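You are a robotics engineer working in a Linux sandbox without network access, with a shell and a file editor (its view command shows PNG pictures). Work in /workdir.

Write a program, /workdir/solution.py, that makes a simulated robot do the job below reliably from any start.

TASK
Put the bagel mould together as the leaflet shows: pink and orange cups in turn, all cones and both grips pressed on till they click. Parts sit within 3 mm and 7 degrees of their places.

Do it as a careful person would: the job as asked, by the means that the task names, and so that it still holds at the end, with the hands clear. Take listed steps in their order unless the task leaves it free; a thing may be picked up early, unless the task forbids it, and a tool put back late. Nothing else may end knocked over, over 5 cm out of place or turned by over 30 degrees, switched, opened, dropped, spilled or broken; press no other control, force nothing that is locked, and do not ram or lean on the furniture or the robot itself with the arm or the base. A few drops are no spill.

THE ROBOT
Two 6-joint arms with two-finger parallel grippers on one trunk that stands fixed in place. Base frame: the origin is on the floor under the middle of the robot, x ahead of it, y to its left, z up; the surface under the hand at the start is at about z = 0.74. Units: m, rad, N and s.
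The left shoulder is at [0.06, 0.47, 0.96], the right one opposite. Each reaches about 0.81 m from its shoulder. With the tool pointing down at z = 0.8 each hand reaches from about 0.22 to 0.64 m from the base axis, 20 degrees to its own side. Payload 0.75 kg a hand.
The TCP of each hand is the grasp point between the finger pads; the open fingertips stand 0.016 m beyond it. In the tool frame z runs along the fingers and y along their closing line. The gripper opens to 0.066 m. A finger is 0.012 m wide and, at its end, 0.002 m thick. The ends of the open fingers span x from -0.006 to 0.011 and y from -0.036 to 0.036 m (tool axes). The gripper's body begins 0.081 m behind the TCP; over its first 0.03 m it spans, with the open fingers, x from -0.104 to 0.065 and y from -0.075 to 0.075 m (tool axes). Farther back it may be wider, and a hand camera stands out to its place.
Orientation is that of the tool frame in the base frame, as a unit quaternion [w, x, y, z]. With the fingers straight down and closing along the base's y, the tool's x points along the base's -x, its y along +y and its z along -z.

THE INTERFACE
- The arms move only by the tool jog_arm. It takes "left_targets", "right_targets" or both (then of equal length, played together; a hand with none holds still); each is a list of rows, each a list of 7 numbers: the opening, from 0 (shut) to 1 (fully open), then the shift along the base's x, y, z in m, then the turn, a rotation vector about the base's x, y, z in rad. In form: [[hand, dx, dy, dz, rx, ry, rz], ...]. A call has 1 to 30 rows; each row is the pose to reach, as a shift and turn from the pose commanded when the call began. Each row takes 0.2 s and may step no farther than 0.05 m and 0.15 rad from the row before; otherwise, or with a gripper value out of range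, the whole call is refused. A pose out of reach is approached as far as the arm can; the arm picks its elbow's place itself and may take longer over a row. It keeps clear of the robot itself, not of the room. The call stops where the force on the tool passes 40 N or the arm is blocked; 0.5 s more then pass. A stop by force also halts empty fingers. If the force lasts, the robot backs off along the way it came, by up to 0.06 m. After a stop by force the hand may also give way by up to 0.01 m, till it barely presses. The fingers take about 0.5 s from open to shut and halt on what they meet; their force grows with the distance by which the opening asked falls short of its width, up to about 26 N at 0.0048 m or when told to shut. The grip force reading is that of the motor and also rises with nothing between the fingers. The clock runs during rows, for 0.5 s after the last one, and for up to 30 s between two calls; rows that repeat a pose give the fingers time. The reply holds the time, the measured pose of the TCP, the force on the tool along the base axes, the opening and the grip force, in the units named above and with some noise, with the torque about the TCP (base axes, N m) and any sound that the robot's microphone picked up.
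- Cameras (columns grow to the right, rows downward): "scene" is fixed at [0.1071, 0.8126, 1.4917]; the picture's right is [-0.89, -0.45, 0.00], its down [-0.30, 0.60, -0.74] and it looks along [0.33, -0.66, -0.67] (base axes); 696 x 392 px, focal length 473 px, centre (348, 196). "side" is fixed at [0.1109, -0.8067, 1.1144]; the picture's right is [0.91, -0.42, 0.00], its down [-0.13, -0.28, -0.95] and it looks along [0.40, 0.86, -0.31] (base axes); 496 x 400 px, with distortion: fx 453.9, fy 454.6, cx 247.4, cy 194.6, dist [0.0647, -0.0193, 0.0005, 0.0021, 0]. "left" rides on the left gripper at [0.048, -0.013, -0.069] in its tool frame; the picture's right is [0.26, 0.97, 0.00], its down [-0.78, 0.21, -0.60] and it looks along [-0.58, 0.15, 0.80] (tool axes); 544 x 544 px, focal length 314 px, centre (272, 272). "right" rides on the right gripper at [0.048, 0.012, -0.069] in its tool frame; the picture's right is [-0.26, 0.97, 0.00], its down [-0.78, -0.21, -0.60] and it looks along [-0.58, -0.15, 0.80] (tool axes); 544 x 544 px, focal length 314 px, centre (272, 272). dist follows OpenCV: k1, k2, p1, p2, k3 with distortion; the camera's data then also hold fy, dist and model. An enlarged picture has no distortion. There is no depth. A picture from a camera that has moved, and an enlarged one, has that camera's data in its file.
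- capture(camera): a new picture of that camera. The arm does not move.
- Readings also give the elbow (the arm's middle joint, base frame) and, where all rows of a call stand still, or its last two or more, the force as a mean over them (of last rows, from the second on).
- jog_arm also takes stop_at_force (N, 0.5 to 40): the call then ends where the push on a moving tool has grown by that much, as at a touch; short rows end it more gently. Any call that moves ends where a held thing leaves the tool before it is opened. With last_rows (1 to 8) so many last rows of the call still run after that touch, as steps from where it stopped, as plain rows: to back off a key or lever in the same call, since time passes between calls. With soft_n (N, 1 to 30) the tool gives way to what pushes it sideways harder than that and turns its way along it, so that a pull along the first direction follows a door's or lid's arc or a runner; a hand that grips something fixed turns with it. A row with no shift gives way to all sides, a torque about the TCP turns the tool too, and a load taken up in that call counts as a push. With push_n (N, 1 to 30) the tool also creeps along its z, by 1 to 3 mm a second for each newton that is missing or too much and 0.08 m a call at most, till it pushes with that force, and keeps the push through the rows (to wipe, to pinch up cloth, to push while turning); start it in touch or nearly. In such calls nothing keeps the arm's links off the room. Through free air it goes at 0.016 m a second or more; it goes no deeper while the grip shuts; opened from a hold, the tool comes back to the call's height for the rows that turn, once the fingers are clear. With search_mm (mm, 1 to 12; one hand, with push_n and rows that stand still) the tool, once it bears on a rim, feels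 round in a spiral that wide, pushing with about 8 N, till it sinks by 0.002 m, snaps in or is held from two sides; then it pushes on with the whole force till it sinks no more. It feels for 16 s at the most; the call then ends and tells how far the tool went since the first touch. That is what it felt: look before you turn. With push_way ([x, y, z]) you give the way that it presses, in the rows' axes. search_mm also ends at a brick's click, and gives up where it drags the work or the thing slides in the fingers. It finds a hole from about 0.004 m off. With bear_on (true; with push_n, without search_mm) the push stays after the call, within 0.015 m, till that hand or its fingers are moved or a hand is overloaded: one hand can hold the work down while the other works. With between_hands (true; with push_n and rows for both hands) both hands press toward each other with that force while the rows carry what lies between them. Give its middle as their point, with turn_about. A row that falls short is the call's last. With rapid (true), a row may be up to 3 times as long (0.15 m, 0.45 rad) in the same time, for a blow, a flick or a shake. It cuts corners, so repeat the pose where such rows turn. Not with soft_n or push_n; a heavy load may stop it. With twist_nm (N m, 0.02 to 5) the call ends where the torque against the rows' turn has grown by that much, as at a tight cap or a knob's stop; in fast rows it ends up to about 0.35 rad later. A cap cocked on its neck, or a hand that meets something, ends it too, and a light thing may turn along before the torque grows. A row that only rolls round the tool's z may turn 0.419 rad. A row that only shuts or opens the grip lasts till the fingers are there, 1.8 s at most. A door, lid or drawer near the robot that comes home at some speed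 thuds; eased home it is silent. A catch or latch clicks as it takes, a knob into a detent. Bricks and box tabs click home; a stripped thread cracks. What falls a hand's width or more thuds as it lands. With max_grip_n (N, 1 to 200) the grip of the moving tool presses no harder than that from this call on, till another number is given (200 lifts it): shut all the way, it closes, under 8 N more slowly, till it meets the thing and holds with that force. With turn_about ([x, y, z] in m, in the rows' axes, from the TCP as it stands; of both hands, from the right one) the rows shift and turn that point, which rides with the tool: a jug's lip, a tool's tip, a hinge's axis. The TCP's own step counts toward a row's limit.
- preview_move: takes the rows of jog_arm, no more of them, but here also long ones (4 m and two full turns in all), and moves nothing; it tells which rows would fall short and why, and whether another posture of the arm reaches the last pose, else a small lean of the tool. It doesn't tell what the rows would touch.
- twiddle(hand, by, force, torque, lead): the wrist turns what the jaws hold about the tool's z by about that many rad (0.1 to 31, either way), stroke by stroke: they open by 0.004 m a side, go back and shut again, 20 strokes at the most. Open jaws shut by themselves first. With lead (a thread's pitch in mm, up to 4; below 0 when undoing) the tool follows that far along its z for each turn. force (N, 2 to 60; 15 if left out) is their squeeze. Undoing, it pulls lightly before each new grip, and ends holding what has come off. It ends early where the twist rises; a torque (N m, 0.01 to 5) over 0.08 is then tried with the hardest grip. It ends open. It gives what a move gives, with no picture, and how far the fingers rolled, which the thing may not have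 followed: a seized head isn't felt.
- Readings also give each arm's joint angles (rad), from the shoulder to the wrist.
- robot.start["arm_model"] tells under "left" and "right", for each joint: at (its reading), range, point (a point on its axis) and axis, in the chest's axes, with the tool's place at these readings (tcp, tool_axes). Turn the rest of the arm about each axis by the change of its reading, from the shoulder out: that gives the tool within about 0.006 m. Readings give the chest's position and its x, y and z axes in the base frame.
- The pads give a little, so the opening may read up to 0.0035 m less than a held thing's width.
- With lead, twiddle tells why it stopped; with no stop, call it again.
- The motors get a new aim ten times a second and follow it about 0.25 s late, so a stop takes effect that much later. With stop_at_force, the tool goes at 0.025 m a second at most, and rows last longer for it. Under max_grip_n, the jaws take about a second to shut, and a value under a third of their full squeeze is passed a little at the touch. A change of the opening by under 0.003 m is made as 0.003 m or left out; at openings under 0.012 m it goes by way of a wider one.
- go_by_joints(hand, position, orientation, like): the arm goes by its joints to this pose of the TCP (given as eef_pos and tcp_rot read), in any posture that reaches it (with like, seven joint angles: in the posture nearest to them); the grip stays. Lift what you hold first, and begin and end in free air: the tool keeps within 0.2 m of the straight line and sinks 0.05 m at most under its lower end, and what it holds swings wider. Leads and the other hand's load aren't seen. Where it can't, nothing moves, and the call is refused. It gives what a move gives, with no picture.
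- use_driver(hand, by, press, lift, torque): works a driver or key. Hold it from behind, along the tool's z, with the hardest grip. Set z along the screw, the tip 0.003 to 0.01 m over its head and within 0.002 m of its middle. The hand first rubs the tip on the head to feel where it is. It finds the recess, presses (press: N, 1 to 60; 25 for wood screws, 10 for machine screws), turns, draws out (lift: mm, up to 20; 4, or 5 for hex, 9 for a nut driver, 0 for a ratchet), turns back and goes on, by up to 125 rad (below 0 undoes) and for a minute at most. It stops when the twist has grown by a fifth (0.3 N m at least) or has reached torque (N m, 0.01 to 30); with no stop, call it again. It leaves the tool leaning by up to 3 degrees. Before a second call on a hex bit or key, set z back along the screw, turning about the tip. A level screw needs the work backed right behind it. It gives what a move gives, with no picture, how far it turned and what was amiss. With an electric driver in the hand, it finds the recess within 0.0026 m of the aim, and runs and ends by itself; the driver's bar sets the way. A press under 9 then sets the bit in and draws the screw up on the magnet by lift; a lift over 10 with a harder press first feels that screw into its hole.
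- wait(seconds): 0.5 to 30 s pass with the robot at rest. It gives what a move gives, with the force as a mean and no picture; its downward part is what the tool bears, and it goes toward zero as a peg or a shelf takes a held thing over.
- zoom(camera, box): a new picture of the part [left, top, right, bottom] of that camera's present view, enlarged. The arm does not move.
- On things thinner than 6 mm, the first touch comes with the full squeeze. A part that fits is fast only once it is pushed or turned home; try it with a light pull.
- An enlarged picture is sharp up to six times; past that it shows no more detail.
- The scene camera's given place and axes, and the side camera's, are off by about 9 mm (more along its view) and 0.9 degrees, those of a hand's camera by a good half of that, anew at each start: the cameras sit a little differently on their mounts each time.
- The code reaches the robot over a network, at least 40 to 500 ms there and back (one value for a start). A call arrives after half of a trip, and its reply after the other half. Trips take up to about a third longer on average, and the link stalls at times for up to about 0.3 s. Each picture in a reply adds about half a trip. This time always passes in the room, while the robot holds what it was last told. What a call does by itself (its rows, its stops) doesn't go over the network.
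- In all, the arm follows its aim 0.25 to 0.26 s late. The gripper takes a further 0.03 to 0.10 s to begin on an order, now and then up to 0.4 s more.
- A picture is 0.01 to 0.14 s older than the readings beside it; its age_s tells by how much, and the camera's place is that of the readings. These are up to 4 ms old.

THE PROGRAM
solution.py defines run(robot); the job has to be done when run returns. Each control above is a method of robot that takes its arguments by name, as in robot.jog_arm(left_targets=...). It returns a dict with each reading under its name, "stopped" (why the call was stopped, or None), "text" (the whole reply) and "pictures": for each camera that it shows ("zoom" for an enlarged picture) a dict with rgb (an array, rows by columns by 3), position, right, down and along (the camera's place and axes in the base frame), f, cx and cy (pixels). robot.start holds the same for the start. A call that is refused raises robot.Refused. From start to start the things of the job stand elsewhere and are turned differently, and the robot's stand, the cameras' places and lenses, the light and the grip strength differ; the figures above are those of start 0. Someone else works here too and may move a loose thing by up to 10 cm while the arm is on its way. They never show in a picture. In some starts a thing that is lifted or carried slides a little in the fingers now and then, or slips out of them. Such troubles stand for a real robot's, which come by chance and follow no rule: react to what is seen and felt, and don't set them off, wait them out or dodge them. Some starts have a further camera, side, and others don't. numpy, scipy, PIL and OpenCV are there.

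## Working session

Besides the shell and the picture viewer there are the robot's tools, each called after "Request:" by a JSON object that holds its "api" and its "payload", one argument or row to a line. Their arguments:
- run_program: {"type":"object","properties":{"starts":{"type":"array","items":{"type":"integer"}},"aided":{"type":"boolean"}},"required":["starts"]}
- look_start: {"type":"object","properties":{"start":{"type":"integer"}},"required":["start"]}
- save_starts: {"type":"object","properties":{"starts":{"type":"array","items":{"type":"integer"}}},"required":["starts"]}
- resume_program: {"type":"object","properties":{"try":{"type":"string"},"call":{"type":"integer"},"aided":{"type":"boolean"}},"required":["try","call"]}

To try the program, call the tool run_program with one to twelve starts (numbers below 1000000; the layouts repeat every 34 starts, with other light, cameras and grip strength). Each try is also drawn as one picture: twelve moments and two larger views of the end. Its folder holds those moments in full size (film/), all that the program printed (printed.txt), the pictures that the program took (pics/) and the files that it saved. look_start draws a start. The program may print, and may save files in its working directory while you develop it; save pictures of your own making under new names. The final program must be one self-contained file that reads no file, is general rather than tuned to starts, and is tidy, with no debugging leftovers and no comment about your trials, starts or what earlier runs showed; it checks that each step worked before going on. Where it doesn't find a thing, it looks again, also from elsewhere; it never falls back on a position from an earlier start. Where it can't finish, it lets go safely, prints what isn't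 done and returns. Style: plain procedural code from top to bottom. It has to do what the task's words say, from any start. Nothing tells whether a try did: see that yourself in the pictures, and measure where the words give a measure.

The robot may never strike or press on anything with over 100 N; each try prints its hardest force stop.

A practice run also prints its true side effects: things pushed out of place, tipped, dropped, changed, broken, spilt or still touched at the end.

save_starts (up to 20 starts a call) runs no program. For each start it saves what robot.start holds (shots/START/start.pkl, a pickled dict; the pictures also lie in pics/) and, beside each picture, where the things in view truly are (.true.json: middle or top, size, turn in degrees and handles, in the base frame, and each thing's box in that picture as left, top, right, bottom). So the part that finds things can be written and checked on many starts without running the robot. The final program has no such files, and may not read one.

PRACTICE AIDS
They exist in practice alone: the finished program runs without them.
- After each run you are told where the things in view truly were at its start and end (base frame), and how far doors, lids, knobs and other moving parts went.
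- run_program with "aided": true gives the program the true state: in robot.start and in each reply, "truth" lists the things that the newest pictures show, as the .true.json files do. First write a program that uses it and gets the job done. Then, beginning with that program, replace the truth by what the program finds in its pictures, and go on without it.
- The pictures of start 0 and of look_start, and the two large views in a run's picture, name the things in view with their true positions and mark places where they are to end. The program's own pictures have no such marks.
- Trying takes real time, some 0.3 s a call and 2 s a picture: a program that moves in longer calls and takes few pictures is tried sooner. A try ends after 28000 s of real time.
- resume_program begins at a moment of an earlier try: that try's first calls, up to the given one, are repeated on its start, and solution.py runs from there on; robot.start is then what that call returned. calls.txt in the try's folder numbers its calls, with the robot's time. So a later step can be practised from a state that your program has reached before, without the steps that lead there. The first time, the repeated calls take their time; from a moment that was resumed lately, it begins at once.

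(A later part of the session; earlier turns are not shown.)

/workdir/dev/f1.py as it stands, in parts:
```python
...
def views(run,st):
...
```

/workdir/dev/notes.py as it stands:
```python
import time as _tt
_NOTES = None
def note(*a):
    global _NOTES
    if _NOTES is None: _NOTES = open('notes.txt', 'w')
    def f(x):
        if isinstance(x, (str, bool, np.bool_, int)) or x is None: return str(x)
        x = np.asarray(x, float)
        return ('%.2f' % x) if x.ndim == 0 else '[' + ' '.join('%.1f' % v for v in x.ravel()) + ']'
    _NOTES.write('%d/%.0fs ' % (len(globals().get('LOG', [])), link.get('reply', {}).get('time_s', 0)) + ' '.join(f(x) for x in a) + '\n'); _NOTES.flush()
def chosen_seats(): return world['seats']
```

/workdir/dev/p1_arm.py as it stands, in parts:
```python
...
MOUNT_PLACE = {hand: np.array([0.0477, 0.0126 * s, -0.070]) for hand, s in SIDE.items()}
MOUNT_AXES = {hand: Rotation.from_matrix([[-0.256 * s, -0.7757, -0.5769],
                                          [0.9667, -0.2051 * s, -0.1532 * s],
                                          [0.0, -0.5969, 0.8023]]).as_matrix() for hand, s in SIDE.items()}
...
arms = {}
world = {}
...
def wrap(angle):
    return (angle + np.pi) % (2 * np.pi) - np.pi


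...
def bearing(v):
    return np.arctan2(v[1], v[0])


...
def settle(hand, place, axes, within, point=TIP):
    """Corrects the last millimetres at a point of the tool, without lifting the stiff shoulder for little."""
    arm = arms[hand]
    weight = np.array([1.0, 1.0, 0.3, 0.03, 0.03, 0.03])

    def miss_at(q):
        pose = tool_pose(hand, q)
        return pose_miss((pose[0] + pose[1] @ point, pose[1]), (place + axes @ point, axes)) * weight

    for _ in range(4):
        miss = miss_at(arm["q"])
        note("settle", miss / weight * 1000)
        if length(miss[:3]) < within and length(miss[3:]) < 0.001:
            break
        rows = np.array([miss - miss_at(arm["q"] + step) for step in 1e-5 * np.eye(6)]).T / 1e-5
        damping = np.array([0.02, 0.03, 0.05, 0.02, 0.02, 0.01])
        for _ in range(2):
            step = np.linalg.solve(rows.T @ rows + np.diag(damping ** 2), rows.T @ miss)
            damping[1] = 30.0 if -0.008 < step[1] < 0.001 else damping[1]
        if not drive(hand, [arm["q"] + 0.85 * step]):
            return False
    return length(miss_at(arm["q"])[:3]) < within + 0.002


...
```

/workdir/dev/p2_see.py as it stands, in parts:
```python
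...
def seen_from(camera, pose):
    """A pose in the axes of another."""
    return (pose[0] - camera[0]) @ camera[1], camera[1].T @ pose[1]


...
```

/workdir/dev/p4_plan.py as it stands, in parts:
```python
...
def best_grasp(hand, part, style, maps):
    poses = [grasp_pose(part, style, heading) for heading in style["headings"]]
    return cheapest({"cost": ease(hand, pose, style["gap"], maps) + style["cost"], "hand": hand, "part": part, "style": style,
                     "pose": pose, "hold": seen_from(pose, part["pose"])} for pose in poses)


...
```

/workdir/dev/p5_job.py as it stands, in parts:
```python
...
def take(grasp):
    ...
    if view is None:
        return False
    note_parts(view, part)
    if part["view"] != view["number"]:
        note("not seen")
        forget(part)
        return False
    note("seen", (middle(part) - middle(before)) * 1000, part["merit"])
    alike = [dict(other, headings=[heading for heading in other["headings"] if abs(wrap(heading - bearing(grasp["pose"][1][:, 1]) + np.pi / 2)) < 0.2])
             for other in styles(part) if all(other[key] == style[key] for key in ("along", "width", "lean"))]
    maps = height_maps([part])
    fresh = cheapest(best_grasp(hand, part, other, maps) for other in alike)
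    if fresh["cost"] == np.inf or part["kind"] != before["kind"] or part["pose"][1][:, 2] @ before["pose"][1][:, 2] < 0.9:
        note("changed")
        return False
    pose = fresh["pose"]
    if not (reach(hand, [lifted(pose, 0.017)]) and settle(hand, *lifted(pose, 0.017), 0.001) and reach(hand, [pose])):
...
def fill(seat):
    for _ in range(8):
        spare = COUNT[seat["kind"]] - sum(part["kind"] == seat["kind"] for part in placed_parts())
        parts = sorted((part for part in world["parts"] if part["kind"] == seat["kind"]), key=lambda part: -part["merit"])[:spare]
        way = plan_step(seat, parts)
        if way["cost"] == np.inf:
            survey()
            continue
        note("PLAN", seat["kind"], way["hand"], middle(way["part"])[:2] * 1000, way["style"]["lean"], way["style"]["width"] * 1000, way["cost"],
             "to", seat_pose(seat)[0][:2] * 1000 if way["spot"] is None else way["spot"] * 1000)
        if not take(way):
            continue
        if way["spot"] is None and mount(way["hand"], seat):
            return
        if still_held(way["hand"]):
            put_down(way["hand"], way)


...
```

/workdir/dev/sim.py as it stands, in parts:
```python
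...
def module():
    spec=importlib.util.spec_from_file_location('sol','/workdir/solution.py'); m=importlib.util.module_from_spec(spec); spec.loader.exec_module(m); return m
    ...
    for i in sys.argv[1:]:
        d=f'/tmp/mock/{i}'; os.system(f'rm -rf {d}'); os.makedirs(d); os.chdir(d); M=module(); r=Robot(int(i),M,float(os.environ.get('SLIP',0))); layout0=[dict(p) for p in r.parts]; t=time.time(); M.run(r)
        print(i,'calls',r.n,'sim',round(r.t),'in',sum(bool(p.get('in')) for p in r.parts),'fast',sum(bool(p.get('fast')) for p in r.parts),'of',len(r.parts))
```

View /workdir/start0/pics/000_scene.png

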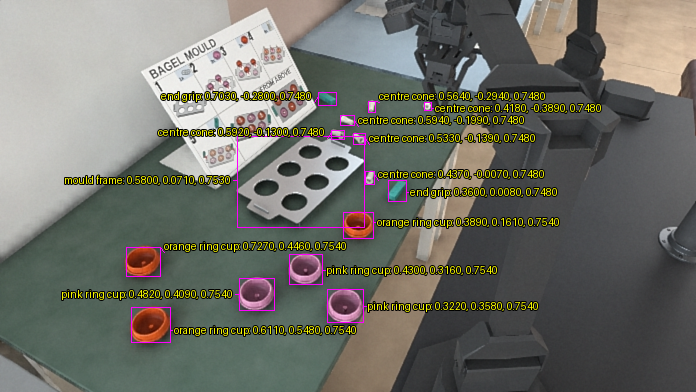

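```bash
cd /workdir/dev; python3 - <<'E'
s=open('sim.py').read()
s=s.replace("M=module(); r=Robot","M=module(); M.calibrate_camera=lambda views:(M.arms[views[0]['hand']].update(mount=(M.MOUNT_PLACE[views[0]['hand']],M.MOUNT_AXES[views[0]['hand']])),1.0)[1]; r=Robot")
open('sim.py','w').write(s)
E
./build.sh 3000 p1_arm.py p2_see.py p3_find.py p4_plan.py p5_job.py notes.py; timeout 550 python3 sim.py 12; head -70 /tmp/mock/12/notes.txt; grep -c . /tmp/mock/12/notes.txt; grep PLAN /tmp/mock/12/notes.txt
```

```text
Not done: ['pink', 'orange', 'orange', 'cone', 'cone', 'cone', 'cone', 'cone', 'cone']
real 33 in calls 4 calls 301 cpu 34
12 calls 301 sim 484 in 5 fast 2 of 14
11/29s fingers 1.00
23/63s fingers 1.00
23/63s calibration [0.2 0.9 0.9 0.8]
43/111s calibration [1.8 1.8 1.1 0.8 0.4 0.5 0.4 0.8 0.3 0.4 0.3 0.3] 8 [475.4 68.3 756.0]
43/111s PLAN pink left [415.5 432.7] 0.25 58.00 0.13 to [517.1 70.5]
47/123s seen [-0.2 -0.2 -0.5] 0.90
50/135s settle [0.4 0.1 0.9 0.7 -2.0 4.5]
51/136s down [-0.6 -0.2 -0.9 0.1 3.0 -2.2] [0.0 0.0 -0.3]
52/137s gap 56.98 0.00
55/143s hold [0.0 -0.1 0.1 0.1 2.7 0.4] 0.99 0.81
55/143s frame [0.2 -0.1 -0.3 4.6 0.5 0.4] 0.80 131.54
57/145s hold [-0.0 -0.0 -0.0 -0.1 0.2 0.3] 1.00 0.81
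57/145s frame [0.1 -0.1 -1.0 2.7 0.2 -0.4] 0.66 91.09
57/145s settle [-0.5 -0.4 -3.9 -1.4 1.1 -1.7]
58/146s settle [-0.4 -0.6 -0.4 -2.7 0.3 -0.9]
59/148s settle [-0.4 -0.6 -0.4 -2.7 0.3 -0.9]
60/149s settle [-0.4 -0.6 -0.4 -2.7 0.3 -0.9]
62/151s in 0.01 [-0.1 -0.4 -7.0 -1.5 -0.1 0.5] [0.0 0.0 -0.3] False
63/153s in 0.00 [-0.9 0.3 -1.2 1.5 3.7 0.6] [0.0 0.0 -0.3] False
69/158s PLAN pink left [374.6 291.2] 0.45 58.00 0.14 to [438.4 -17.6]
71/162s seen [-0.1 -0.2 -0.5] 0.90
74/174s settle [-0.7 0.2 -0.9 -0.7 -3.0 -1.5]
75/175s down [-0.4 -0.5 -0.3 0.3 0.4 -1.7] [0.0 0.0 -0.3]
76/176s gap 56.94 0.00
79/182s hold [-0.3 -0.1 -0.2 0.4 0.8 0.3] 0.99 0.80
79/182s frame [-0.5 0.2 -0.4 0.3 -0.2 -1.3] 0.95 75.74
81/184s hold [0.0 -0.0 0.0 0.2 -0.4 0.2] 0.99 0.80
81/184s frame [-0.0 -0.2 -0.7 -0.5 -0.2 2.0] 0.96 69.31
81/184s settle [0.3 0.2 -4.0 -0.5 -0.0 3.5]
82/186s settle [0.6 0.6 -0.6 1.5 -1.6 1.6]
83/187s settle [0.8 0.3 0.4 0.2 -2.4 1.6]
84/188s settle [0.8 0.3 0.4 0.2 -2.4 1.6]
86/191s in 0.01 [0.1 0.0 -7.0 -0.7 0.1 -0.0] [0.0 0.0 -0.3] False
87/192s in 0.00 [0.1 0.2 -0.3 -0.1 0.6 1.1] [0.0 0.0 -0.3] False
93/198s PLAN pink left [714.2 456.4] 0.45 58.00 0.21 to [428.9 149.3]
95/203s seen [0.2 -0.7 0.1] 0.90
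95/203s changed
95/203s PLAN pink left [714.4 455.7] 0.45 58.00 0.20 to [428.9 149.3]
97/204s seen [-0.0 -0.0 -0.0] 0.90
97/204s changed
97/204s PLAN pink left [714.4 455.7] 0.45 58.00 0.20 to [428.9 149.3]
99/206s seen [0.0 0.0 0.0] 0.90
99/206s changed
99/206s PLAN pink left [714.4 455.7] 0.45 58.00 0.20 to [428.9 149.3]
101/208s seen [0.0 0.0 0.0] 0.90
101/208s changed
101/208s PLAN pink left [714.4 455.7] 0.45 58.00 0.20 to [428.9 149.3]
103/209s seen [0.0 0.0 0.0] 0.90
103/209s changed
103/209s PLAN pink left [714.4 455.7] 0.45 58.00 0.20 to [428.9 149.3]
105/211s seen [0.0 0.0 0.0] 0.90
105/211s changed
105/211s PLAN pink left [714.4 455.7] 0.45 58.00 0.20 to [428.9 149.3]
107/212s seen [0.0 0.0 0.0] 0.90
107/212s changed
107/212s PLAN pink left [714.4 455.7] 0.45 58.00 0.20 to [428.9 149.3]
109/214s seen [0.0 0.0 0.0] 0.90
109/214s changed
109/214s PLAN orange left [608.0 305.2] 0.62 58.00 0.39 to [521.3 -13.2]
111/217s seen [0.2 -0.4 -0.5] 0.90
111/217s changed
111/217s PLAN orange left [608.1 304.8] 0.62 58.00 0.34 to [521.3 -13.2]
113/219s seen [0.1 -0.0 0.0] 0.90
113/219s changed
113/219s PLAN orange left [608.2 304.8] 0.62 58.00 0.34 to [521.3 -13.2]
115/220s seen [-0.0 0.0 0.1] 0.90
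115/220s changed
115/220s PLAN orange left [608.2 304.8] 0.62 58.00 0.34 to [521.3 -13.2]
117/222s seen [-0.0 0.0 -0.0] 0.90
117/222s changed
255
43/111s PLAN pink left [415.5 432.7] 0.25 58.00 0.13 to [517.1 70.5]
69/158s PLAN pink left [374.6 291.2] 0.45 58.00 0.14 to [438.4 -17.6]
93/198s PLAN pink left [714.2 456.4] 0.45 58.00 0.21 to [428.9 149.3]
95/203s PLAN pink left [714.4 455.7] 0.45 58.00 0.20 to [428.9 149.3]
97/204s PLAN pink left [714.4 455.7] 0.45 58.00 0.20 to [428.9 149.3]
99/206s PLAN pink left [714.4 455.7] 0.45 58.00 0.20 to [428.9 149.3]
101/208s PLAN pink left [714.4 455.7] 0.45 58.00 0.20 to [428.9 149.3]
103/209s PLAN pink left [714.4 455.7] 0.45 58.00 0.20 to [428.9 149.3]
105/211s PLAN pink left [714.4 455.7] 0.45 58.00 0.20 to [428.9 149.3]
107/212s PLAN pink left [714.4 455.7] 0.45 58.00 0.20 to [428.9 149.3]
109/214s PLAN orange left [608.0 305.2] 0.62 58.00 0.39 to [521.3 -13.2]
111/217s PLAN orange left [608.1 304.8] 0.62 58.00 0.34 to [521.3 -13.2]
113/219s PLAN orange left [608.2 304.8] 0.62 58.00 0.34 to [521.3 -13.2]
115/220s PLAN orange left [608.2 304.8] 0.62 58.00 0.34 to [521.3 -13.2]
117/222s PLAN orange left [608.2 304.8] 0.62 58.00 0.34 to [521.3 -13.2]
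119/224s PLAN orange left [608.2 304.8] 0.62 58.00 0.34 to [521.3 -13.2]
121/225s PLAN orange left [608.2 304.8] 0.62 58.00 0.34 to [521.3 -13.2]
123/227s PLAN orange left [608.2 304.8] 0.62 58.00 0.34 to [521.3 -13.2]
125/229s PLAN orange left [482.0 294.3] 0.25 58.00 0.04 to [512.4 153.8]
146/262s PLAN orange left [608.2 304.8] 0.25 58.00 0.02 to [434.1 65.7]
148/264s PLAN orange left [608.7 304.8] 0.25 58.00 0.03 to [434.1 65.7]
150/266s PLAN orange left [608.7 304.8] 0.25 58.00 0.03 to [434.1 65.7]
152/268s PLAN orange left [608.7 304.8] 0.25 58.00 0.03 to [434.1 65.7]
154/269s PLAN orange left [608.7 304.8] 0.25 58.00 0.03 to [434.1 65.7]
156/271s PLAN orange left [608.7 304.8] 0.25 58.00 0.03 to [434.1 65.7]
158/273s PLAN orange left [608.7 304.8] 0.25 58.00 0.03 to [434.1 65.7]
160/274s PLAN orange left [608.7 304.8] 0.25 58.00 0.03 to [434.1 65.7]
162/276s PLAN cone right [450.6 -136.3] 0.70 13.50 1.69 to [340.0 100.0 0.0]
166/289s PLAN cone right [449.7 -138.1] 0.70 13.50 1.74 to [340.0 100.0 0.0]
168/291s PLAN cone right [449.7 -138.1] 0.70 13.50 1.74 to [340.0 100.0 0.0]
170/293s PLAN cone right [449.7 -138.2] 0.70 13.50 1.74 to [340.0 100.0 0.0]
172/296s PLAN cone right [449.7 -138.1] 0.70 13.50 1.74 to [340.0 100.0 0.0]
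174/298s PLAN cone right [449.7 -138.1] 0.70 13.50 1.73 to [340.0 100.0 0.0]
176/300s PLAN cone right [449.6 -138.2] 0.70 13.50 1.74 to [340.0 100.0 0.0]
178/302s PLAN cone right [449.7 -138.1] 0.70 13.50 1.73 to [340.0 100.0 0.0]
180/304s PLAN cone right [449.7 -138.1] 0.70 13.50 1.69 to [340.0 100.0 0.0]
182/307s PLAN cone right [449.7 -138.1] 0.70 13.50 1.68 to [340.0 100.0 0.0]
184/309s PLAN cone right [449.6 -138.1] 0.70 13.50 1.69 to [340.0 100.0 0.0]
186/311s PLAN cone right [449.7 -138.1] 0.70 13.50 1.68 to [340.0 100.0 0.0]
188/313s PLAN cone right [449.6 -138.1] 0.70 13.50 1.68 to [340.0 100.0 0.0]
190/315s PLAN cone right [449.7 -138.1] 0.70 13.50 1.69 to [340.0 100.0 0.0]
192/318s PLAN cone right [449.7 -138.1] 0.70 13.50 1.69 to [340.0 100.0 0.0]
194/320s PLAN cone right [449.7 -138.1] 0.70 13.50 1.68 to [340.0 100.0 0.0]
196/322s PLAN cone right [449.7 -138.1] 0.70 13.50 1.68 to [360.0 -140.0 0.0]
198/324s PLAN cone right [449.7 -138.1] 0.70 13.50 1.67 to [360.0 -140.0 0.0]
200/326s PLAN cone right [449.7 -138.1] 0.70 13.50 1.68 to [360.0 -140.0 0.0]
202/329s PLAN cone right [449.7 -138.1] 0.70 13.50 1.68 to [360.0 -140.0 0.0]
204/331s PLAN cone right [449.7 -138.1] 0.70 13.50 1.67 to [360.0 -140.0 0.0]
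206/333s PLAN cone right [449.7 -138.1] 0.70 13.50 1.68 to [360.0 -140.0 0.0]
208/335s PLAN cone right [449.7 -138.1] 0.70 13.50 1.67 to [360.0 -140.0 0.0]
210/337s PLAN cone right [449.7 -138.1] 0.70 13.50 1.67 to [360.0 -140.0 0.0]
212/340s PLAN grip right [335.9 -353.2] 0.25 20.00 1.12 to [483.7 -79.5]
256/408s PLAN grip left [323.6 45.9] 0.25 20.00 1.09 to [467.4 215.4]
```

```bash
cd /workdir/dev; python3 - <<'E'
s=open('p4_plan.py').read()
s=s.replace('''                     "pose": pose, "hold": seen_from(pose, part["pose"])} for pose in poses)''','''                     "heading": heading, "pose": pose, "hold": seen_from(pose, part["pose"])}
                    for heading, pose in zip(style["headings"], poses))''')
open('p4_plan.py','w').write(s)
s=open('p5_job.py').read()
s=s.replace('''abs(wrap(heading - bearing(grasp["pose"][1][:, 1]) + np.pi / 2)) < 0.2''','''abs(wrap(heading - grasp["heading"])) < 0.2''')
open('p5_job.py','w').write(s)
E
./build.sh 3000 p1_arm.py p2_see.py p3_find.py p4_plan.py p5_job.py notes.py; (timeout 550 python3 sim.py 12 & timeout 550 python3 sim.py 6; wait); grep -c . /tmp/mock/12/notes.txt; grep -E "PLAN|changed|not seen|survey|lost" /tmp/mock/12/notes.txt;  grep -E "PLAN|changed|not seen|survey|lost" /tmp/mock/6/notes.txt
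```

```text
Not done: ['grip']
real 27 in calls 6 calls 597 cpu 27
12 calls 597 sim 925 in 11 fast 7 of 14
Not done: ['grip']
real 27 in calls 5 calls 593 cpu 28
6 calls 593 sim 931 in 11 fast 7 of 14
381
43/111s PLAN pink left [415.5 432.7] 0.25 58.00 0.13 to [517.1 70.5]
64/146s PLAN pink left [374.6 291.2] 0.45 58.00 0.14 to [438.0 -17.7]
83/171s PLAN pink left [714.2 456.4] 0.45 58.00 0.21 to [429.0 149.3]
102/198s PLAN orange left [608.0 305.2] 0.62 58.00 0.31 to [521.5 -13.1]
121/222s PLAN orange left [616.7 404.8] 0.25 58.00 0.04 to [512.9 153.6]
140/247s PLAN orange left [481.8 294.1] 0.25 58.00 0.05 to [433.6 65.9]
155/270s PLAN orange left [540.8 300.3] 0.25 58.00 0.03 to [433.6 65.9]
170/291s PLAN orange left [541.0 300.2] 0.25 58.00 0.03 to [433.6 65.9]
192/318s PLAN cone right [450.6 -136.3] 0.70 13.50 1.87 to [560.0 -400.0 0.0]
208/352s PLAN cone right [559.1 -401.1] 0.45 13.50 0.26 to [521.5 -12.5]
230/382s PLAN cone right [541.8 -235.3] 0.60 13.50 1.81 to [340.0 100.0 0.0]
246/416s PLAN cone left [337.9 96.9] 0.25 13.50 0.14 to [517.2 70.5]
269/451s PLAN cone right [392.2 -264.9] 0.60 13.50 2.37 to [340.0 100.0 0.0]
283/477s PLAN cone left [336.3 97.5] 0.25 13.50 0.09 to [513.0 154.0]
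306/511s PLAN cone right [306.9 -289.2] 0.70 13.50 1.14 to [320.0 -40.0 0.0]
320/537s PLAN cone right [321.9 -41.8] 0.25 13.50 0.10 to [438.4 -17.7]
359/587s PLAN cone right [474.6 -384.9] 0.70 13.50 1.11 to [340.0 100.0 0.0]
372/609s PLAN cone left [340.0 97.9] 0.25 13.50 0.09 to [433.7 65.9]
397/646s PLAN cone right [457.6 -253.3] 0.25 13.50 0.29 to [360.0 -140.0 0.0]
411/670s PLAN cone right [360.4 -140.2] 0.70 13.50 1.05 to [300.0 0.0 0.0]
428/695s PLAN cone left [297.3 0.8] 0.25 13.50 0.09 to [429.7 149.1]
450/727s PLAN grip right [335.2 -353.5] 0.25 20.00 1.12 to [483.6 -79.5]
473/763s PLAN grip left [322.7 46.0] 0.25 20.00 1.09 to [467.2 215.3]
490/792s PLAN grip left [539.9 300.3] 0.25 20.00 1.02 to [467.2 215.3]
505/811s PLAN grip left [539.7 299.8] 0.25 20.00 1.01 to [467.2 215.3]
520/829s PLAN grip left [539.4 300.3] 0.25 20.00 1.01 to [467.2 215.3]
535/847s PLAN grip left [539.6 300.0] 0.25 20.00 1.01 to [467.2 215.3]
550/866s PLAN grip left [539.9 299.8] 0.25 20.00 1.02 to [467.2 215.3]
565/884s PLAN grip left [540.0 300.4] 0.25 20.00 1.02 to [467.2 215.3]
580/903s PLAN grip left [539.9 300.5] 0.25 20.00 1.02 to [467.2 215.3]
43/110s PLAN pink right [322.7 176.7] 0.72 58.00 1.01 to [536.1 -68.8]
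62/135s PLAN pink left [434.6 155.0] 0.25 58.00 0.13 to [452.2 15.0]
86/172s PLAN pink left [680.3 268.1] 0.62 58.00 0.34 to [320.0 -40.0 0.0]
99/192s PLAN pink right [319.7 -39.4] 0.25 58.00 0.09 to [452.8 -152.6]
119/221s PLAN orange left [337.1 346.1] 0.62 58.00 0.33 to [536.5 15.1]
140/257s PLAN orange right [323.8 46.2] 0.25 58.00 0.14 to [535.9 -152.5]
162/293s PLAN orange left [529.5 183.9] 0.62 58.00 0.37 to [452.5 -68.4]
183/324s PLAN cone right [296.6 -98.4] 0.60 13.50 1.54 to [360.0 -80.0 0.0]
197/351s PLAN cone left [355.9 -79.2] 0.62 13.50 0.34 to [536.4 14.7]
222/387s PLAN cone right [409.0 -311.6] 0.60 13.50 1.53 to [580.0 -400.0 0.0]
236/413s PLAN cone right [577.8 -396.4] 0.45 13.50 0.17 to [536.3 -68.8]
261/446s PLAN cone right [327.2 -282.0] 0.70 13.50 1.52 to [560.0 -360.0 0.0]
275/469s PLAN cone right [559.0 -358.3] 0.25 13.50 0.08 to [536.2 -152.1]
296/497s PLAN cone right [483.6 -492.7] 0.70 13.50 1.54 to [360.0 40.0 0.0]
310/522s PLAN cone left [357.3 39.7] 0.25 13.50 0.14 to [452.6 15.0]
332/555s PLAN cone right [628.4 -481.0] 0.60 13.50 2.27 to [580.0 -400.0 0.0]
346/581s PLAN cone right [578.9 -396.3] 0.25 13.50 0.08 to [452.8 -69.0]
367/609s PLAN cone right [563.0 -280.2] 0.25 13.50 0.47 to [320.0 -20.0 0.0]
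382/640s PLAN cone left [320.1 -19.8] 0.70 13.50 1.06 to [360.0 -80.0 0.0]
397/669s PLAN cone right [360.6 -78.1] 0.25 13.50 0.08 to [452.7 -151.8]
419/702s PLAN grip right [349.8 -171.1] 0.25 20.00 1.04 to [494.5 -216.2]
434/722s PLAN grip right [540.4 -320.1] 0.25 20.00 1.01 to [494.5 -216.2]
449/740s PLAN grip right [540.1 -320.5] 0.25 20.00 1.01 to [494.5 -216.2]
464/759s PLAN grip right [539.6 -320.2] 0.25 20.00 1.01 to [494.5 -216.2]
479/777s PLAN grip right [539.8 -320.0] 0.25 20.00 1.01 to [494.5 -216.2]
494/795s PLAN grip right [539.8 -320.3] 0.25 20.00 1.01 to [494.5 -216.2]
509/814s PLAN grip right [540.1 -320.1] 0.25 20.00 1.01 to [494.5 -216.2]
524/832s PLAN grip right [539.4 -319.7] 0.25 20.00 1.01 to [494.5 -216.2]
539/851s PLAN grip right [539.6 -320.3] 0.25 20.00 1.20 to [320.0 -40.0 0.0]
552/868s PLAN grip left [320.5 -40.9] 0.25 20.00 1.17 to [494.6 79.0]
569/897s PLAN grip left [480.3 180.0] 0.25 20.00 1.02 to [494.6 79.0]
```

```bash
cd /workdir/dev; cat > subset.py <<'E'
def chosen_seats():
    s = world['seats']; cups = [s[2], s[5]]
    return cups + [c for c in s[6:12] if any(c['cup'] is u for u in cups)] + s[12:]
E
sed -i 's/for _ in range(8):\n        spare/XX/' p5_job.py; python3 - <<'E'
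s=open('/workdir/dev/p5_job.py').read()
s=s.replace("    for _ in range(8):\n        spare","    for _ in range(4):\n        spare")
open('/workdir/dev/p5_job.py','w').write(s)
E
./build.sh 1500 p1_arm.py p2_see.py p3_find.py p4_plan.py p5_job.py notes.py subset.py
```

```text
(no output)
```

Request:
{"api": "run_program", "payload": {
  "starts": [12,6,3,27,18,30]
}}

```text
start 12: the program ran to its end; ended at 459 s after 239 calls; force stops 0; side effects: none; picture: runs/009_start12/film.png
truly, at the start (base frame, m): mould frame middle [0.476, 0.068, 0.753], turned 93.0 degrees; pink ring cup middle [0.375, 0.291, 0.754], turned -27.0 degrees; orange ring cup middle [0.609, 0.305, 0.754], turned 12.0 degrees; pink ring cup middle [0.416, 0.433, 0.754], turned -143.0 degrees; orange ring cup middle [0.483, 0.294, 0.754], turned 175.0 degrees; pink ring cup middle [0.715, 0.456, 0.754], turned -161.0 degrees; orange ring cup middle [0.617, 0.405, 0.754], turned 115.0 degrees; centre cone middle [0.306, -0.29, 0.748], turned 39.0 degrees; centre cone middle [0.451, -0.138, 0.748], turned -165.0 degrees; centre cone middle [0.458, -0.256, 0.748], turned 29.0 degrees; centre cone middle [0.474, -0.385, 0.748], turned 116.0 degrees; centre cone middle [0.392, -0.268, 0.748], turned -48.0 degrees; centre cone middle [0.543, -0.238, 0.748], turned -120.0 degrees; end grip middle [0.323, 0.046, 0.748], turned -117.0 degrees; end grip middle [0.336, -0.354, 0.748], turned -115.0 degrees
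truly, at the end (base frame, m): mould frame middle [0.628, -0.191, 0.757], turned 70.0 degrees; pink ring cup middle [0.375, 0.291, 0.754], turned -27.0 degrees; orange ring cup middle [0.609, 0.305, 0.754], turned 12.0 degrees; pink ring cup middle [0.406, 0.429, 0.754], turned -149.0 degrees; orange ring cup middle [0.499, 0.32, 0.754], turned 176.0 degrees; pink ring cup middle [0.715, 0.456, 0.754], turned -161.0 degrees; orange ring cup middle [0.617, 0.405, 0.754], turned 115.0 degrees; centre cone middle [0.306, -0.29, 0.748], turned 39.0 degrees; centre cone middle [0.451, -0.138, 0.748], turned -165.0 degrees; centre cone middle [0.458, -0.256, 0.748], turned 29.0 degrees; centre cone middle [0.474, -0.385, 0.748], turned 116.0 degrees; centre cone middle [0.392, -0.268, 0.748], turned -48.0 degrees; centre cone middle [0.553, -0.233, 0.754], turned -7.0 degrees; end grip middle [0.571, -0.329, 0.785], turned -134.0 degrees; end grip middle [0.577, -0.331, 0.769], turned 70.0 degrees
Not done: ['pink', 'pink', 'pink', 'orange', 'orange', 'orange', 'cone', 'cone', 'cone', 'cone', 'cone', 'cone', 'grip', 'grip']
real 433 in calls 411 calls 239 cpu 21

start 6: the program ran to its end; ended at 590 s after 298 calls; force stops 0; side effects: none; picture: runs/009_start6/film.png
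truly, at the start (base frame, m): mould frame middle [0.495, -0.069, 0.753], turned -90.0 degrees; pink ring cup middle [0.323, 0.176, 0.754], turned -25.0 degrees; orange ring cup middle [0.531, 0.184, 0.754], turned 179.0 degrees; pink ring cup middle [0.435, 0.156, 0.754], turned -15.0 degrees; orange ring cup middle [0.324, 0.046, 0.754], turned -158.0 degrees; pink ring cup middle [0.681, 0.268, 0.754], turned 92.0 degrees; orange ring cup middle [0.338, 0.347, 0.754], turned -52.0 degrees; centre cone middle [0.484, -0.494, 0.748], turned -153.0 degrees; centre cone middle [0.63, -0.482, 0.748], turned -97.0 degrees; centre cone middle [0.409, -0.314, 0.748], turned 18.0 degrees; centre cone middle [0.563, -0.279, 0.748], turned -2.0 degrees; centre cone middle [0.297, -0.1, 0.748], turned -3.0 degrees; centre cone middle [0.326, -0.285, 0.748], turned -107.0 degrees; end grip middle [0.35, -0.172, 0.748], turned -78.0 degrees; end grip middle [0.481, -0.412, 0.748], turned 100.0 degrees
truly, at the end (base frame, m): mould frame middle [0.633, -0.23, 0.757], turned -98.0 degrees; pink ring cup middle [0.325, 0.176, 0.754], turned -29.0 degrees; orange ring cup middle [0.531, 0.184, 0.754], turned 179.0 degrees; pink ring cup middle [0.435, 0.156, 0.754], turned -15.0 degrees; orange ring cup middle [0.329, -0.017, 0.754], turned -167.0 degrees; pink ring cup middle [0.681, 0.268, 0.754], turned 92.0 degrees; orange ring cup middle [0.338, 0.347, 0.754], turned -52.0 degrees; centre cone middle [0.484, -0.494, 0.748], turned -153.0 degrees; centre cone middle [0.63, -0.482, 0.748], turned -97.0 degrees; centre cone middle [0.409, -0.314, 0.748], turned 18.0 degrees; centre cone middle [0.563, -0.285, 0.748], turned -83.0 degrees; centre cone middle [0.297, -0.1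, 0.748], turned -3.0 degrees; centre cone middle [0.326, -0.285, 0.748], turned -107.0 degrees; end grip middle [0.612, -0.377, 0.77], turned -98.0 degrees; end grip middle [0.556, -0.377, 0.766], turned 79.0 degrees
Not done: ['pink', 'pink', 'pink', 'orange', 'orange', 'orange', 'cone', 'cone', 'cone', 'cone', 'cone', 'cone', 'grip', 'grip']
real 512 in calls 492 calls 298 cpu 22

start 3: the program ran to its end; ended at 528 s after 276 calls; force stops 0; side effects: none; picture: runs/009_start3/film.png
truly, at the start (base frame, m): mould frame middle [0.481, 0.082, 0.753], turned 178.0 degrees; pink ring cup middle [0.33, 0.279, 0.754], turned 141.0 degrees; orange ring cup middle [0.617, 0.429, 0.754], turned 101.0 degrees; pink ring cup middle [0.448, 0.318, 0.754], turned -118.0 degrees; orange ring cup middle [0.459, 0.524, 0.754], turned 72.0 degrees; pink ring cup middle [0.614, 0.561, 0.754], turned 59.0 degrees; orange ring cup middle [0.36, 0.507, 0.754], turned 161.0 degrees; centre cone middle [0.362, -0.123, 0.748], turned -32.0 degrees; centre cone middle [0.549, -0.089, 0.748], turned 71.0 degrees; centre cone middle [0.31, -0.061, 0.748], turned -161.0 degrees; centre cone middle [0.282, 0.003, 0.748], turned 7.0 degrees; centre cone middle [0.427, -0.142, 0.748], turned -157.0 degrees; centre cone middle [0.497, -0.167, 0.748], turned 72.0 degrees; end grip middle [0.489, -0.084, 0.748], turned -13.0 degrees; end grip middle [0.303, -0.225, 0.748], turned -146.0 degrees; leaflet middle [0.776, 0.061, 0.873], turned -88.0 degrees
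truly, at the end (base frame, m): mould frame middle [0.543, 0.324, 0.768], turned -137.0 degrees; pink ring cup middle [0.547, 0.257, 0.754], turned 166.0 degrees; orange ring cup middle [0.549, 0.376, 0.754], turned 123.0 degrees; pink ring cup middle [0.425, 0.39, 0.754], turned -104.0 degrees; orange ring cup middle [0.459, 0.524, 0.754], turned 72.0 degrees; pink ring cup middle [0.614, 0.561, 0.754], turned 59.0 degrees; orange ring cup middle [0.36, 0.507, 0.754], turned 161.0 degrees; centre cone middle [0.362, -0.123, 0.748], turned -32.0 degrees; centre cone middle [0.549, -0.089, 0.748], turned 71.0 degrees; centre cone middle [0.31, -0.061, 0.748], turned -161.0 degrees; centre cone middle [0.282, 0.003, 0.748], turned 7.0 degrees; centre cone middle [0.427, -0.142, 0.748], turned -157.0 degrees; centre cone middle [0.497, -0.167, 0.748], turned 72.0 degrees; end grip middle [0.532, 0.639, 0.748], turned 1.0 degrees; end grip middle [0.539, 0.481, 0.764], turned 59.0 degrees; pumpkin seed jar middle [0.455, -0.83, 0.778], turned -80.0 degrees
Not done: ['pink', 'pink', 'pink', 'orange', 'orange', 'orange', 'cone', 'cone', 'cone', 'cone', 'cone', 'cone', 'grip', 'grip']
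real 527 in calls 505 calls 276 cpu 21

start 27: the program ran to its end; ended at 467 s after 278 calls; force stops 0; side effects: none; picture: runs/009_start27/film.png
truly, at the start (base frame, m): mould frame middle [0.521, -0.057, 0.753], turned -92.0 degrees; pink ring cup middle [0.334, 0.052, 0.754], turned 77.0 degrees; orange ring cup middle [0.553, 0.399, 0.754], turned 163.0 degrees; pink ring cup middle [0.483, 0.285, 0.754], turned -103.0 degrees; orange ring cup middle [0.558, 0.167, 0.754], turned -112.0 degrees; pink ring cup middle [0.405, 0.418, 0.754], turned 137.0 degrees; orange ring cup middle [0.347, 0.2, 0.754], turned -24.0 degrees; centre cone middle [0.272, -0.249, 0.748], turned 76.0 degrees; centre cone middle [0.372, -0.484, 0.748], turned 160.0 degrees; centre cone middle [0.491, -0.31, 0.748], turned -90.0 degrees; centre cone middle [0.335, -0.196, 0.748], turned -132.0 degrees; centre cone middle [0.381, -0.018, 0.748], turned 22.0 degrees; centre cone middle [0.356, -0.256, 0.748], turned 153.0 degrees; end grip middle [0.372, -0.411, 0.748], turned -128.0 degrees; end grip middle [0.455, -0.426, 0.748], turned 153.0 degrees
truly, at the end (base frame, m): mould frame middle [0.59, -0.352, 0.766], turned -99.0 degrees; pink ring cup middle [0.553, -0.367, 0.757], turned 11.0 degrees; orange ring cup middle [0.553, 0.399, 0.754], turned 163.0 degrees; pink ring cup middle [0.483, 0.285, 0.754], turned -103.0 degrees; orange ring cup middle [0.558, 0.167, 0.754], turned -112.0 degrees; pink ring cup middle [0.405, 0.418, 0.754], turned 137.0 degrees; orange ring cup middle [0.361, -0.104, 0.754], turned 4.0 degrees; centre cone middle [0.272, -0.249, 0.748], turned 76.0 degrees; centre cone middle [0.372, -0.484, 0.748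], turned 160.0 degrees; centre cone middle [0.491, -0.31, 0.748], turned -90.0 degrees; centre cone middle [0.335, -0.196, 0.748], turned -132.0 degrees; centre cone middle [0.381, -0.018, 0.748], turned 22.0 degrees; centre cone middle [0.356, -0.256, 0.748], turned 153.0 degrees; end grip middle [0.427, 0.158, 0.748], turned 106.0 degrees; end grip middle [0.553, -0.554, 0.748], turned -90.0 degrees
Not done: ['pink', 'pink', 'pink', 'orange', 'orange', 'orange', 'cone', 'cone', 'cone', 'cone', 'cone', 'cone', 'grip', 'grip']
real 485 in calls 467 calls 278 cpu 18

start 18: the program ran to its end; ended at 516 s after 267 calls; force stops 0; side effects: none; picture: runs/009_start18/film.png
truly, at the start (base frame, m): mould frame middle [0.501, -0.012, 0.753], turned 118.0 degrees; pink ring cup middle [0.414, 0.242, 0.754], turned -93.0 degrees; orange ring cup middle [0.467, 0.412, 0.754], turned -87.0 degrees; pink ring cup middle [0.705, 0.26, 0.754], turned -4.0 degrees; orange ring cup middle [0.521, 0.239, 0.754], turned 78.0 degrees; pink ring cup middle [0.681, 0.364, 0.754], turned -76.0 degrees; orange ring cup middle [0.375, 0.347, 0.754], turned -125.0 degrees; centre cone middle [0.705, -0.16, 0.748], turned -139.0 degrees; centre cone middle [0.354, -0.509, 0.748], turned -54.0 degrees; centre cone middle [0.348, -0.298, 0.748], turned 59.0 degrees; centre cone middle [0.578, -0.42, 0.748], turned -140.0 degrees; centre cone middle [0.328, -0.24, 0.748], turned -60.0 degrees; centre cone middle [0.481, -0.247, 0.748], turned 160.0 degrees; end grip middle [0.441, -0.31, 0.748], turned -125.0 degrees; end grip middle [0.447, -0.393, 0.748], turned -35.0 degrees
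truly, at the end (base frame, m): mould frame middle [0.563, -0.161, 0.76], turned 95.0 degrees; pink ring cup middle [0.411, 0.242, 0.754], turned -90.0 degrees; orange ring cup middle [0.467, 0.412, 0.754], turned -87.0 degrees; pink ring cup middle [0.705, 0.26, 0.754], turned -4.0 degrees; orange ring cup middle [0.521, 0.239, 0.754], turned 78.0 degrees; pink ring cup middle [0.681, 0.364, 0.754], turned -76.0 degrees; orange ring cup middle [0.563, 0.342, 0.754], turned 165.0 degrees; centre cone middle [0.705, -0.16, 0.748], turned -139.0 degrees; centre cone middle [0.354, -0.509, 0.748], turned -54.0 degrees; centre cone middle [0.348, -0.298, 0.748], turned 59.0 degrees; centre cone middle [0.578, -0.42, 0.748], turned -140.0 degrees; centre cone middle [0.328, -0.24, 0.748], turned -60.0 degrees; centre cone middle [0.485, -0.245, 0.748], turned 106.0 degrees; end grip middle [0.564, 0.484, 0.748], turned -13.0 degrees; end grip middle [0.576, -0.308, 0.773], turned 95.0 degrees
Not done: ['pink', 'pink', 'pink', 'orange', 'orange', 'orange', 'cone', 'cone', 'cone', 'cone', 'cone', 'cone', 'grip', 'grip']
real 453 in calls 434 calls 267 cpu 20

start 30: the program ran to its end; ended at 456 s after 272 calls; force stops 0; side effects: none; picture: runs/009_start30/film.png
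truly, at the start (base frame, m): mould frame middle [0.461, 0.005, 0.753], turned 156.0 degrees; pink ring cup middle [0.302, 0.21, 0.754], turned -15.0 degrees; orange ring cup middle [0.707, 0.288, 0.754], turned -38.0 degrees; pink ring cup middle [0.417, 0.375, 0.754], turned -170.0 degrees; orange ring cup middle [0.434, 0.222, 0.754], turned -46.0 degrees; pink ring cup middle [0.61, 0.322, 0.754], turned -101.0 degrees; orange ring cup middle [0.299, 0.309, 0.754], turned -143.0 degrees; centre cone middle [0.304, -0.19, 0.748], turned -180.0 degrees; centre cone middle [0.312, -0.408, 0.748], turned -32.0 degrees; centre cone middle [0.413, -0.23, 0.748], turned -94.0 degrees; centre cone middle [0.529, -0.182, 0.748], turned 135.0 degrees; centre cone middle [0.34, -0.272, 0.748], turned -77.0 degrees; centre cone middle [0.63, -0.29, 0.748], turned 69.0 degrees; end grip middle [0.408, -0.295, 0.748], turned -117.0 degrees; end grip middle [0.737, -0.317, 0.748], turned -88.0 degrees
truly, at the end (base frame, m): mould frame middle [0.448, -0.057, 0.753], turned 159.0 degrees; pink ring cup middle [0.541, 0.179, 0.754], turned 68.0 degrees; orange ring cup middle [0.707, 0.288, 0.754], turned -38.0 degrees; pink ring cup middle [0.417, 0.375, 0.754], turned -170.0 degrees; orange ring cup middle [0.436, 0.219, 0.754], turned -44.0 degrees; pink ring cup middle [0.61, 0.322, 0.754], turned -101.0 degrees; orange ring cup middle [0.299, 0.309, 0.754], turned -143.0 degrees; centre cone middle [0.304, -0.19, 0.748], turned -180.0 degrees; centre cone middle [0.312, -0.408, 0.748], turned -32.0 degrees; centre cone middle [0.413, -0.23, 0.748], turned -94.0 degrees; centre cone middle [0.448, -0.269, 0.748], turned 92.0 degrees; centre cone middle [0.34, -0.272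, 0.748], turned -77.0 degrees; centre cone middle [0.63, -0.29, 0.748], turned 69.0 degrees; end grip middle [0.385, -0.14, 0.762], turned 13.0 degrees; end grip middle [0.737, -0.317, 0.748], turned -88.0 degrees
Not done: ['pink', 'pink', 'pink', 'orange', 'orange', 'orange', 'cone', 'cone', 'cone', 'cone', 'cone', 'cone', 'grip', 'grip']
real 447 in calls 430 calls 272 cpu 18
```

```bash
cd /workdir/runs; cat 009_start12/notes.txt
```

```text
11/28s fingers 0.95
23/60s fingers 0.85
23/60s calibration [0.7 1.7 1.2 0.8]
44/112s calibration [2.8 2.9 0.9 1.5 0.9 1.6 0.7 1.5 0.6 0.9 0.9 0.7] 8 [476.7 69.0 756.0]
44/112s PLAN pink left [419.2 432.8] 0.25 58.00 0.07 to [431.1 150.5]
47/124s seen [-2.0 0.4 -0.0] 0.88
48/126s settle [3.5 0.9 1.7 0.2 -7.0 0.6]
49/127s settle [-3.4 0.4 -0.8 2.6 6.5 -2.1]
50/128s settle [3.4 -1.7 3.9 -5.1 -18.8 1.2]
51/129s settle [-1.1 0.5 -1.6 -1.3 2.1 -2.3]
53/132s down [1.8 -0.8 0.8 -6.6 -10.2 2.4] [-2.5 0.4 1.5]
54/134s gap 48.50 9.80
56/137s PLAN pink left [417.2 433.2] 0.25 58.00 0.03 to [431.1 150.5]
58/138s seen [-1.1 -0.1 -0.2] 0.88
59/140s settle [0.6 1.3 1.0 -2.5 -2.9 -2.3]
60/142s settle [-0.0 -0.7 0.9 -1.8 -2.8 -4.5]
61/143s down [2.4 0.6 0.8 -0.4 -6.4 -0.7] [0.3 -0.1 1.7]
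62/145s gap 49.60 7.70
64/148s PLAN pink left [416.1 433.1] 0.25 58.00 0.03 to [431.1 150.5]
66/149s seen [-2.4 -1.3 0.2] 0.87
67/151s settle [4.5 -0.7 3.2 -7.7 -15.2 -2.7]
68/152s settle [-2.0 0.6 0.7 0.2 -1.9 -2.6]
69/153s settle [0.6 -1.9 0.5 -4.4 -13.3 -5.5]
70/154s settle [0.6 -1.9 0.5 -4.4 -13.3 -5.5]
72/157s down [3.8 -1.3 0.5 -2.6 -8.1 5.1] [1.2 -0.3 2.3]
73/159s gap 47.10 8.80
75/163s PLAN pink left [413.7 431.8] 0.25 58.00 0.03 to [431.1 150.5]
77/164s seen [-3.7 -2.1 -0.2] 0.86
78/166s settle [1.9 -0.1 0.8 -5.3 -10.1 0.2]
79/167s settle [-1.6 0.1 -0.2 -0.8 -1.5 -0.9]
80/168s settle [1.2 -0.2 0.3 -3.0 -10.1 -1.4]
81/170s settle [0.0 -0.3 0.4 -3.3 -4.7 -0.3]
82/171s down [2.0 -0.3 0.7 -0.4 -0.9 -1.4] [1.3 -0.1 2.3]
83/173s gap 48.60 6.30
85/176s PLAN orange left [482.4 295.4] 0.25 58.00 0.05 to [435.0 67.0]
87/178s seen [1.1 -1.3 0.0] 0.88
88/180s settle [-1.6 -2.8 -2.2 3.7 -2.4 -0.3]
89/181s settle [1.1 1.1 0.1 0.5 -2.1 -0.4]
90/182s settle [0.8 0.1 -0.2 -4.3 -1.7 2.0]
91/183s down [2.2 -0.6 2.0 -2.5 -5.7 -7.9] [-0.7 -0.1 2.6]
92/185s gap 49.50 8.60
94/188s PLAN orange left [483.5 294.1] 0.25 58.00 0.03 to [435.0 67.0]
96/190s seen [-1.6 0.1 0.1] 0.88
97/192s settle [1.0 0.6 -1.5 -0.3 2.6 6.0]
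98/193s settle [-0.1 -0.1 -0.5 0.3 8.3 -4.5]
99/194s down [-0.3 -0.4 -1.0 -0.3 -0.2 -1.5] [-3.3 2.7 1.7]
100/196s gap 51.90 5.00
103/201s hold [-0.1 -0.0 2.8 0.2 3.9 -0.0] 0.16 0.76
104/201s hold [-0.1 0.0 2.8 0.1 5.2 -0.0] 0.16 0.76
106/204s hold [-0.2 0.0 2.9 0.2 3.8 -0.0] 0.16 0.76
107/206s put [-2.1 1.4 -5.2 1.3 13.4 3.8] [0.7 -0.8 1.2]
110/210s PLAN orange left [502.3 318.6] 0.25 58.00 0.03 to [435.0 67.0]
112/212s seen [-0.5 0.9 -6.4] 0.88
113/214s settle [2.1 -1.3 -0.7 -1.9 5.2 -0.7]
114/215s settle [-1.0 1.4 -0.3 6.1 8.5 2.9]
115/216s settle [-1.0 1.4 -0.3 6.1 8.5 2.9]
116/217s settle [0.7 -0.9 1.7 -2.1 0.4 3.1]
118/220s down [1.4 -0.4 1.7 -3.9 -5.5 -0.9] [-0.7 -0.6 1.5]
119/221s gap 50.80 9.00
121/225s PLAN orange left [501.9 319.5] 0.25 58.00 0.03 to [435.0 67.0]
123/226s seen [-2.1 0.1 -0.4] 0.87
124/229s settle [-0.3 0.1 -4.3 -2.0 5.3 -5.0]
125/230s settle [0.3 0.4 0.7 -1.0 0.0 0.2]
126/231s down [-1.7 0.6 -1.7 4.5 6.7 5.9] [0.7 -0.3 1.9]
127/232s gap 50.80 5.80
129/235s PLAN grip right [332.8 -352.5] 0.25 20.00 1.12 to [483.5 -78.5]
132/242s seen [1.2 -0.4 0.2] 0.90
133/243s settle [-0.6 0.4 -0.7 1.7 -1.2 6.4]
134/245s down [0.4 -0.5 -1.2 -3.3 -2.7 1.6] [1.3 0.9 1.9]
135/246s gap 18.50 28.30
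139/256s hold [-1.1 0.3 0.1 8.1 -72.3 -9.8] 0.82 0.64
139/256s frame [0.2 -1.0 -0.6 -2.5 -1.5 -2.3] 0.79 68.20
141/258s hold [0.0 0.1 -0.0 1.5 -20.7 -6.6] 0.89 0.64
141/258s frame [-0.6 -0.3 1.0 1.9 -1.7 -2.9] 0.46 24.57
141/258s settle [0.9 -0.7 -1.9 8.8 -20.6 -13.6]
142/259s settle [-0.1 0.1 -0.2 8.4 -15.4 -2.9]
143/260s in 0.01 [0.6 0.3 -8.0 0.4 -2.9 3.5] [3.3 2.3 0.7] False
144/262s in 0.00 [-0.2 -0.2 -2.8 -1.7 2.3 -1.0] [-0.5 -0.1 1.2] False
145/263s in 0.00 [-0.4 -0.0 -1.0 -4.9 -0.9 0.4] [-2.7 -2.3 2.0] False
146/264s press [-0.8 0.3 -0.4 -4.2 0.9 5.0] [-3.5 -3.8 6.8] False
147/265s press [-0.1 0.3 0.9 -4.0 -3.0 4.2] [-0.2 -0.6 10.7] False
148/266s press [-0.4 0.2 1.0 -5.6 -0.8 5.1] [4.1 3.9 13.5] False
149/268s press [-0.4 0.2 1.0 -5.6 -0.8 5.1] [2.0 3.3 17.7] False
150/269s press [0.2 0.5 2.4 -6.8 -5.0 5.3] [5.4 4.2 19.7] False
151/270s press [0.2 0.5 2.4 -6.8 -5.0 5.3] [3.1 1.0 23.5] False
155/274s hold [0.1 -0.2 -0.7 -4.3 -34.5 9.3] 0.60 0.73
155/274s frame [0.6 3.0 0.4 0.2 -0.2 0.7] 0.00 0
156/274s hold [-0.0 -0.0 -0.0 -2.0 13.8 4.1] 0.61 0.73
158/277s hold [-0.4 0.4 -0.5 6.5 26.0 -22.6] 0.73 0.66
159/279s put [-7.5 -2.3 -15.9 -8.8 33.9 3.5] [-13.0 -2.0 18.4]
162/284s PLAN grip right [567.9 -337.6] 0.25 20.00 1.03 to [483.2 -79.8]
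164/286s not seen
164/286s PLAN grip right [323.5 47.6] 0.00 20.00 2.28 to [483.2 -79.8]
166/290s seen [-0.3 -1.1 -0.1] 0.82
167/291s settle [-2.4 -4.3 -5.6 -8.9 1.8 -1.7]
168/293s settle [0.2 1.7 2.5 15.2 -8.1 8.8]
169/294s settle [-1.0 -0.5 1.1 6.3 -3.7 1.8]
170/295s settle [-1.1 -0.7 0.8 4.5 -2.8 -5.2]
172/298s down [1.0 2.6 -0.4 2.7 -4.0 2.4] [1.3 2.1 0.2]
173/299s gap 18.50 27.90
176/303s hold [-0.3 0.4 1.5 0.5 -45.6 -5.1] 0.86 0.66
176/303s frame [0.0 0.0 0.0 0.0 0.0 0.0] 0.00 0
177/303s hold [0.0 0.0 0.1 0.3 -6.6 -2.1] 0.88 0.65
179/306s hold [-0.0 0.1 2.3 2.3 11.5 -2.7] 0.75 0.66
180/308s put [-7.6 -2.2 -29.2 -14.4 43.6 -3.1] [-10.6 -2.7 25.1]
183/312s PLAN grip right [568.4 -337.5] 0.25 20.00 1.03 to [483.2 -79.8]
185/313s not seen
185/313s survey
207/372s PLAN grip right [583.0 -357.0] 0.00 20.00 1.17 to [320.0 0.0 0.0]
211/383s not seen
211/383s survey
233/443s PLAN grip right [583.7 -353.4] 0.00 20.00 1.17 to [320.0 0.0 0.0]
237/454s not seen
```

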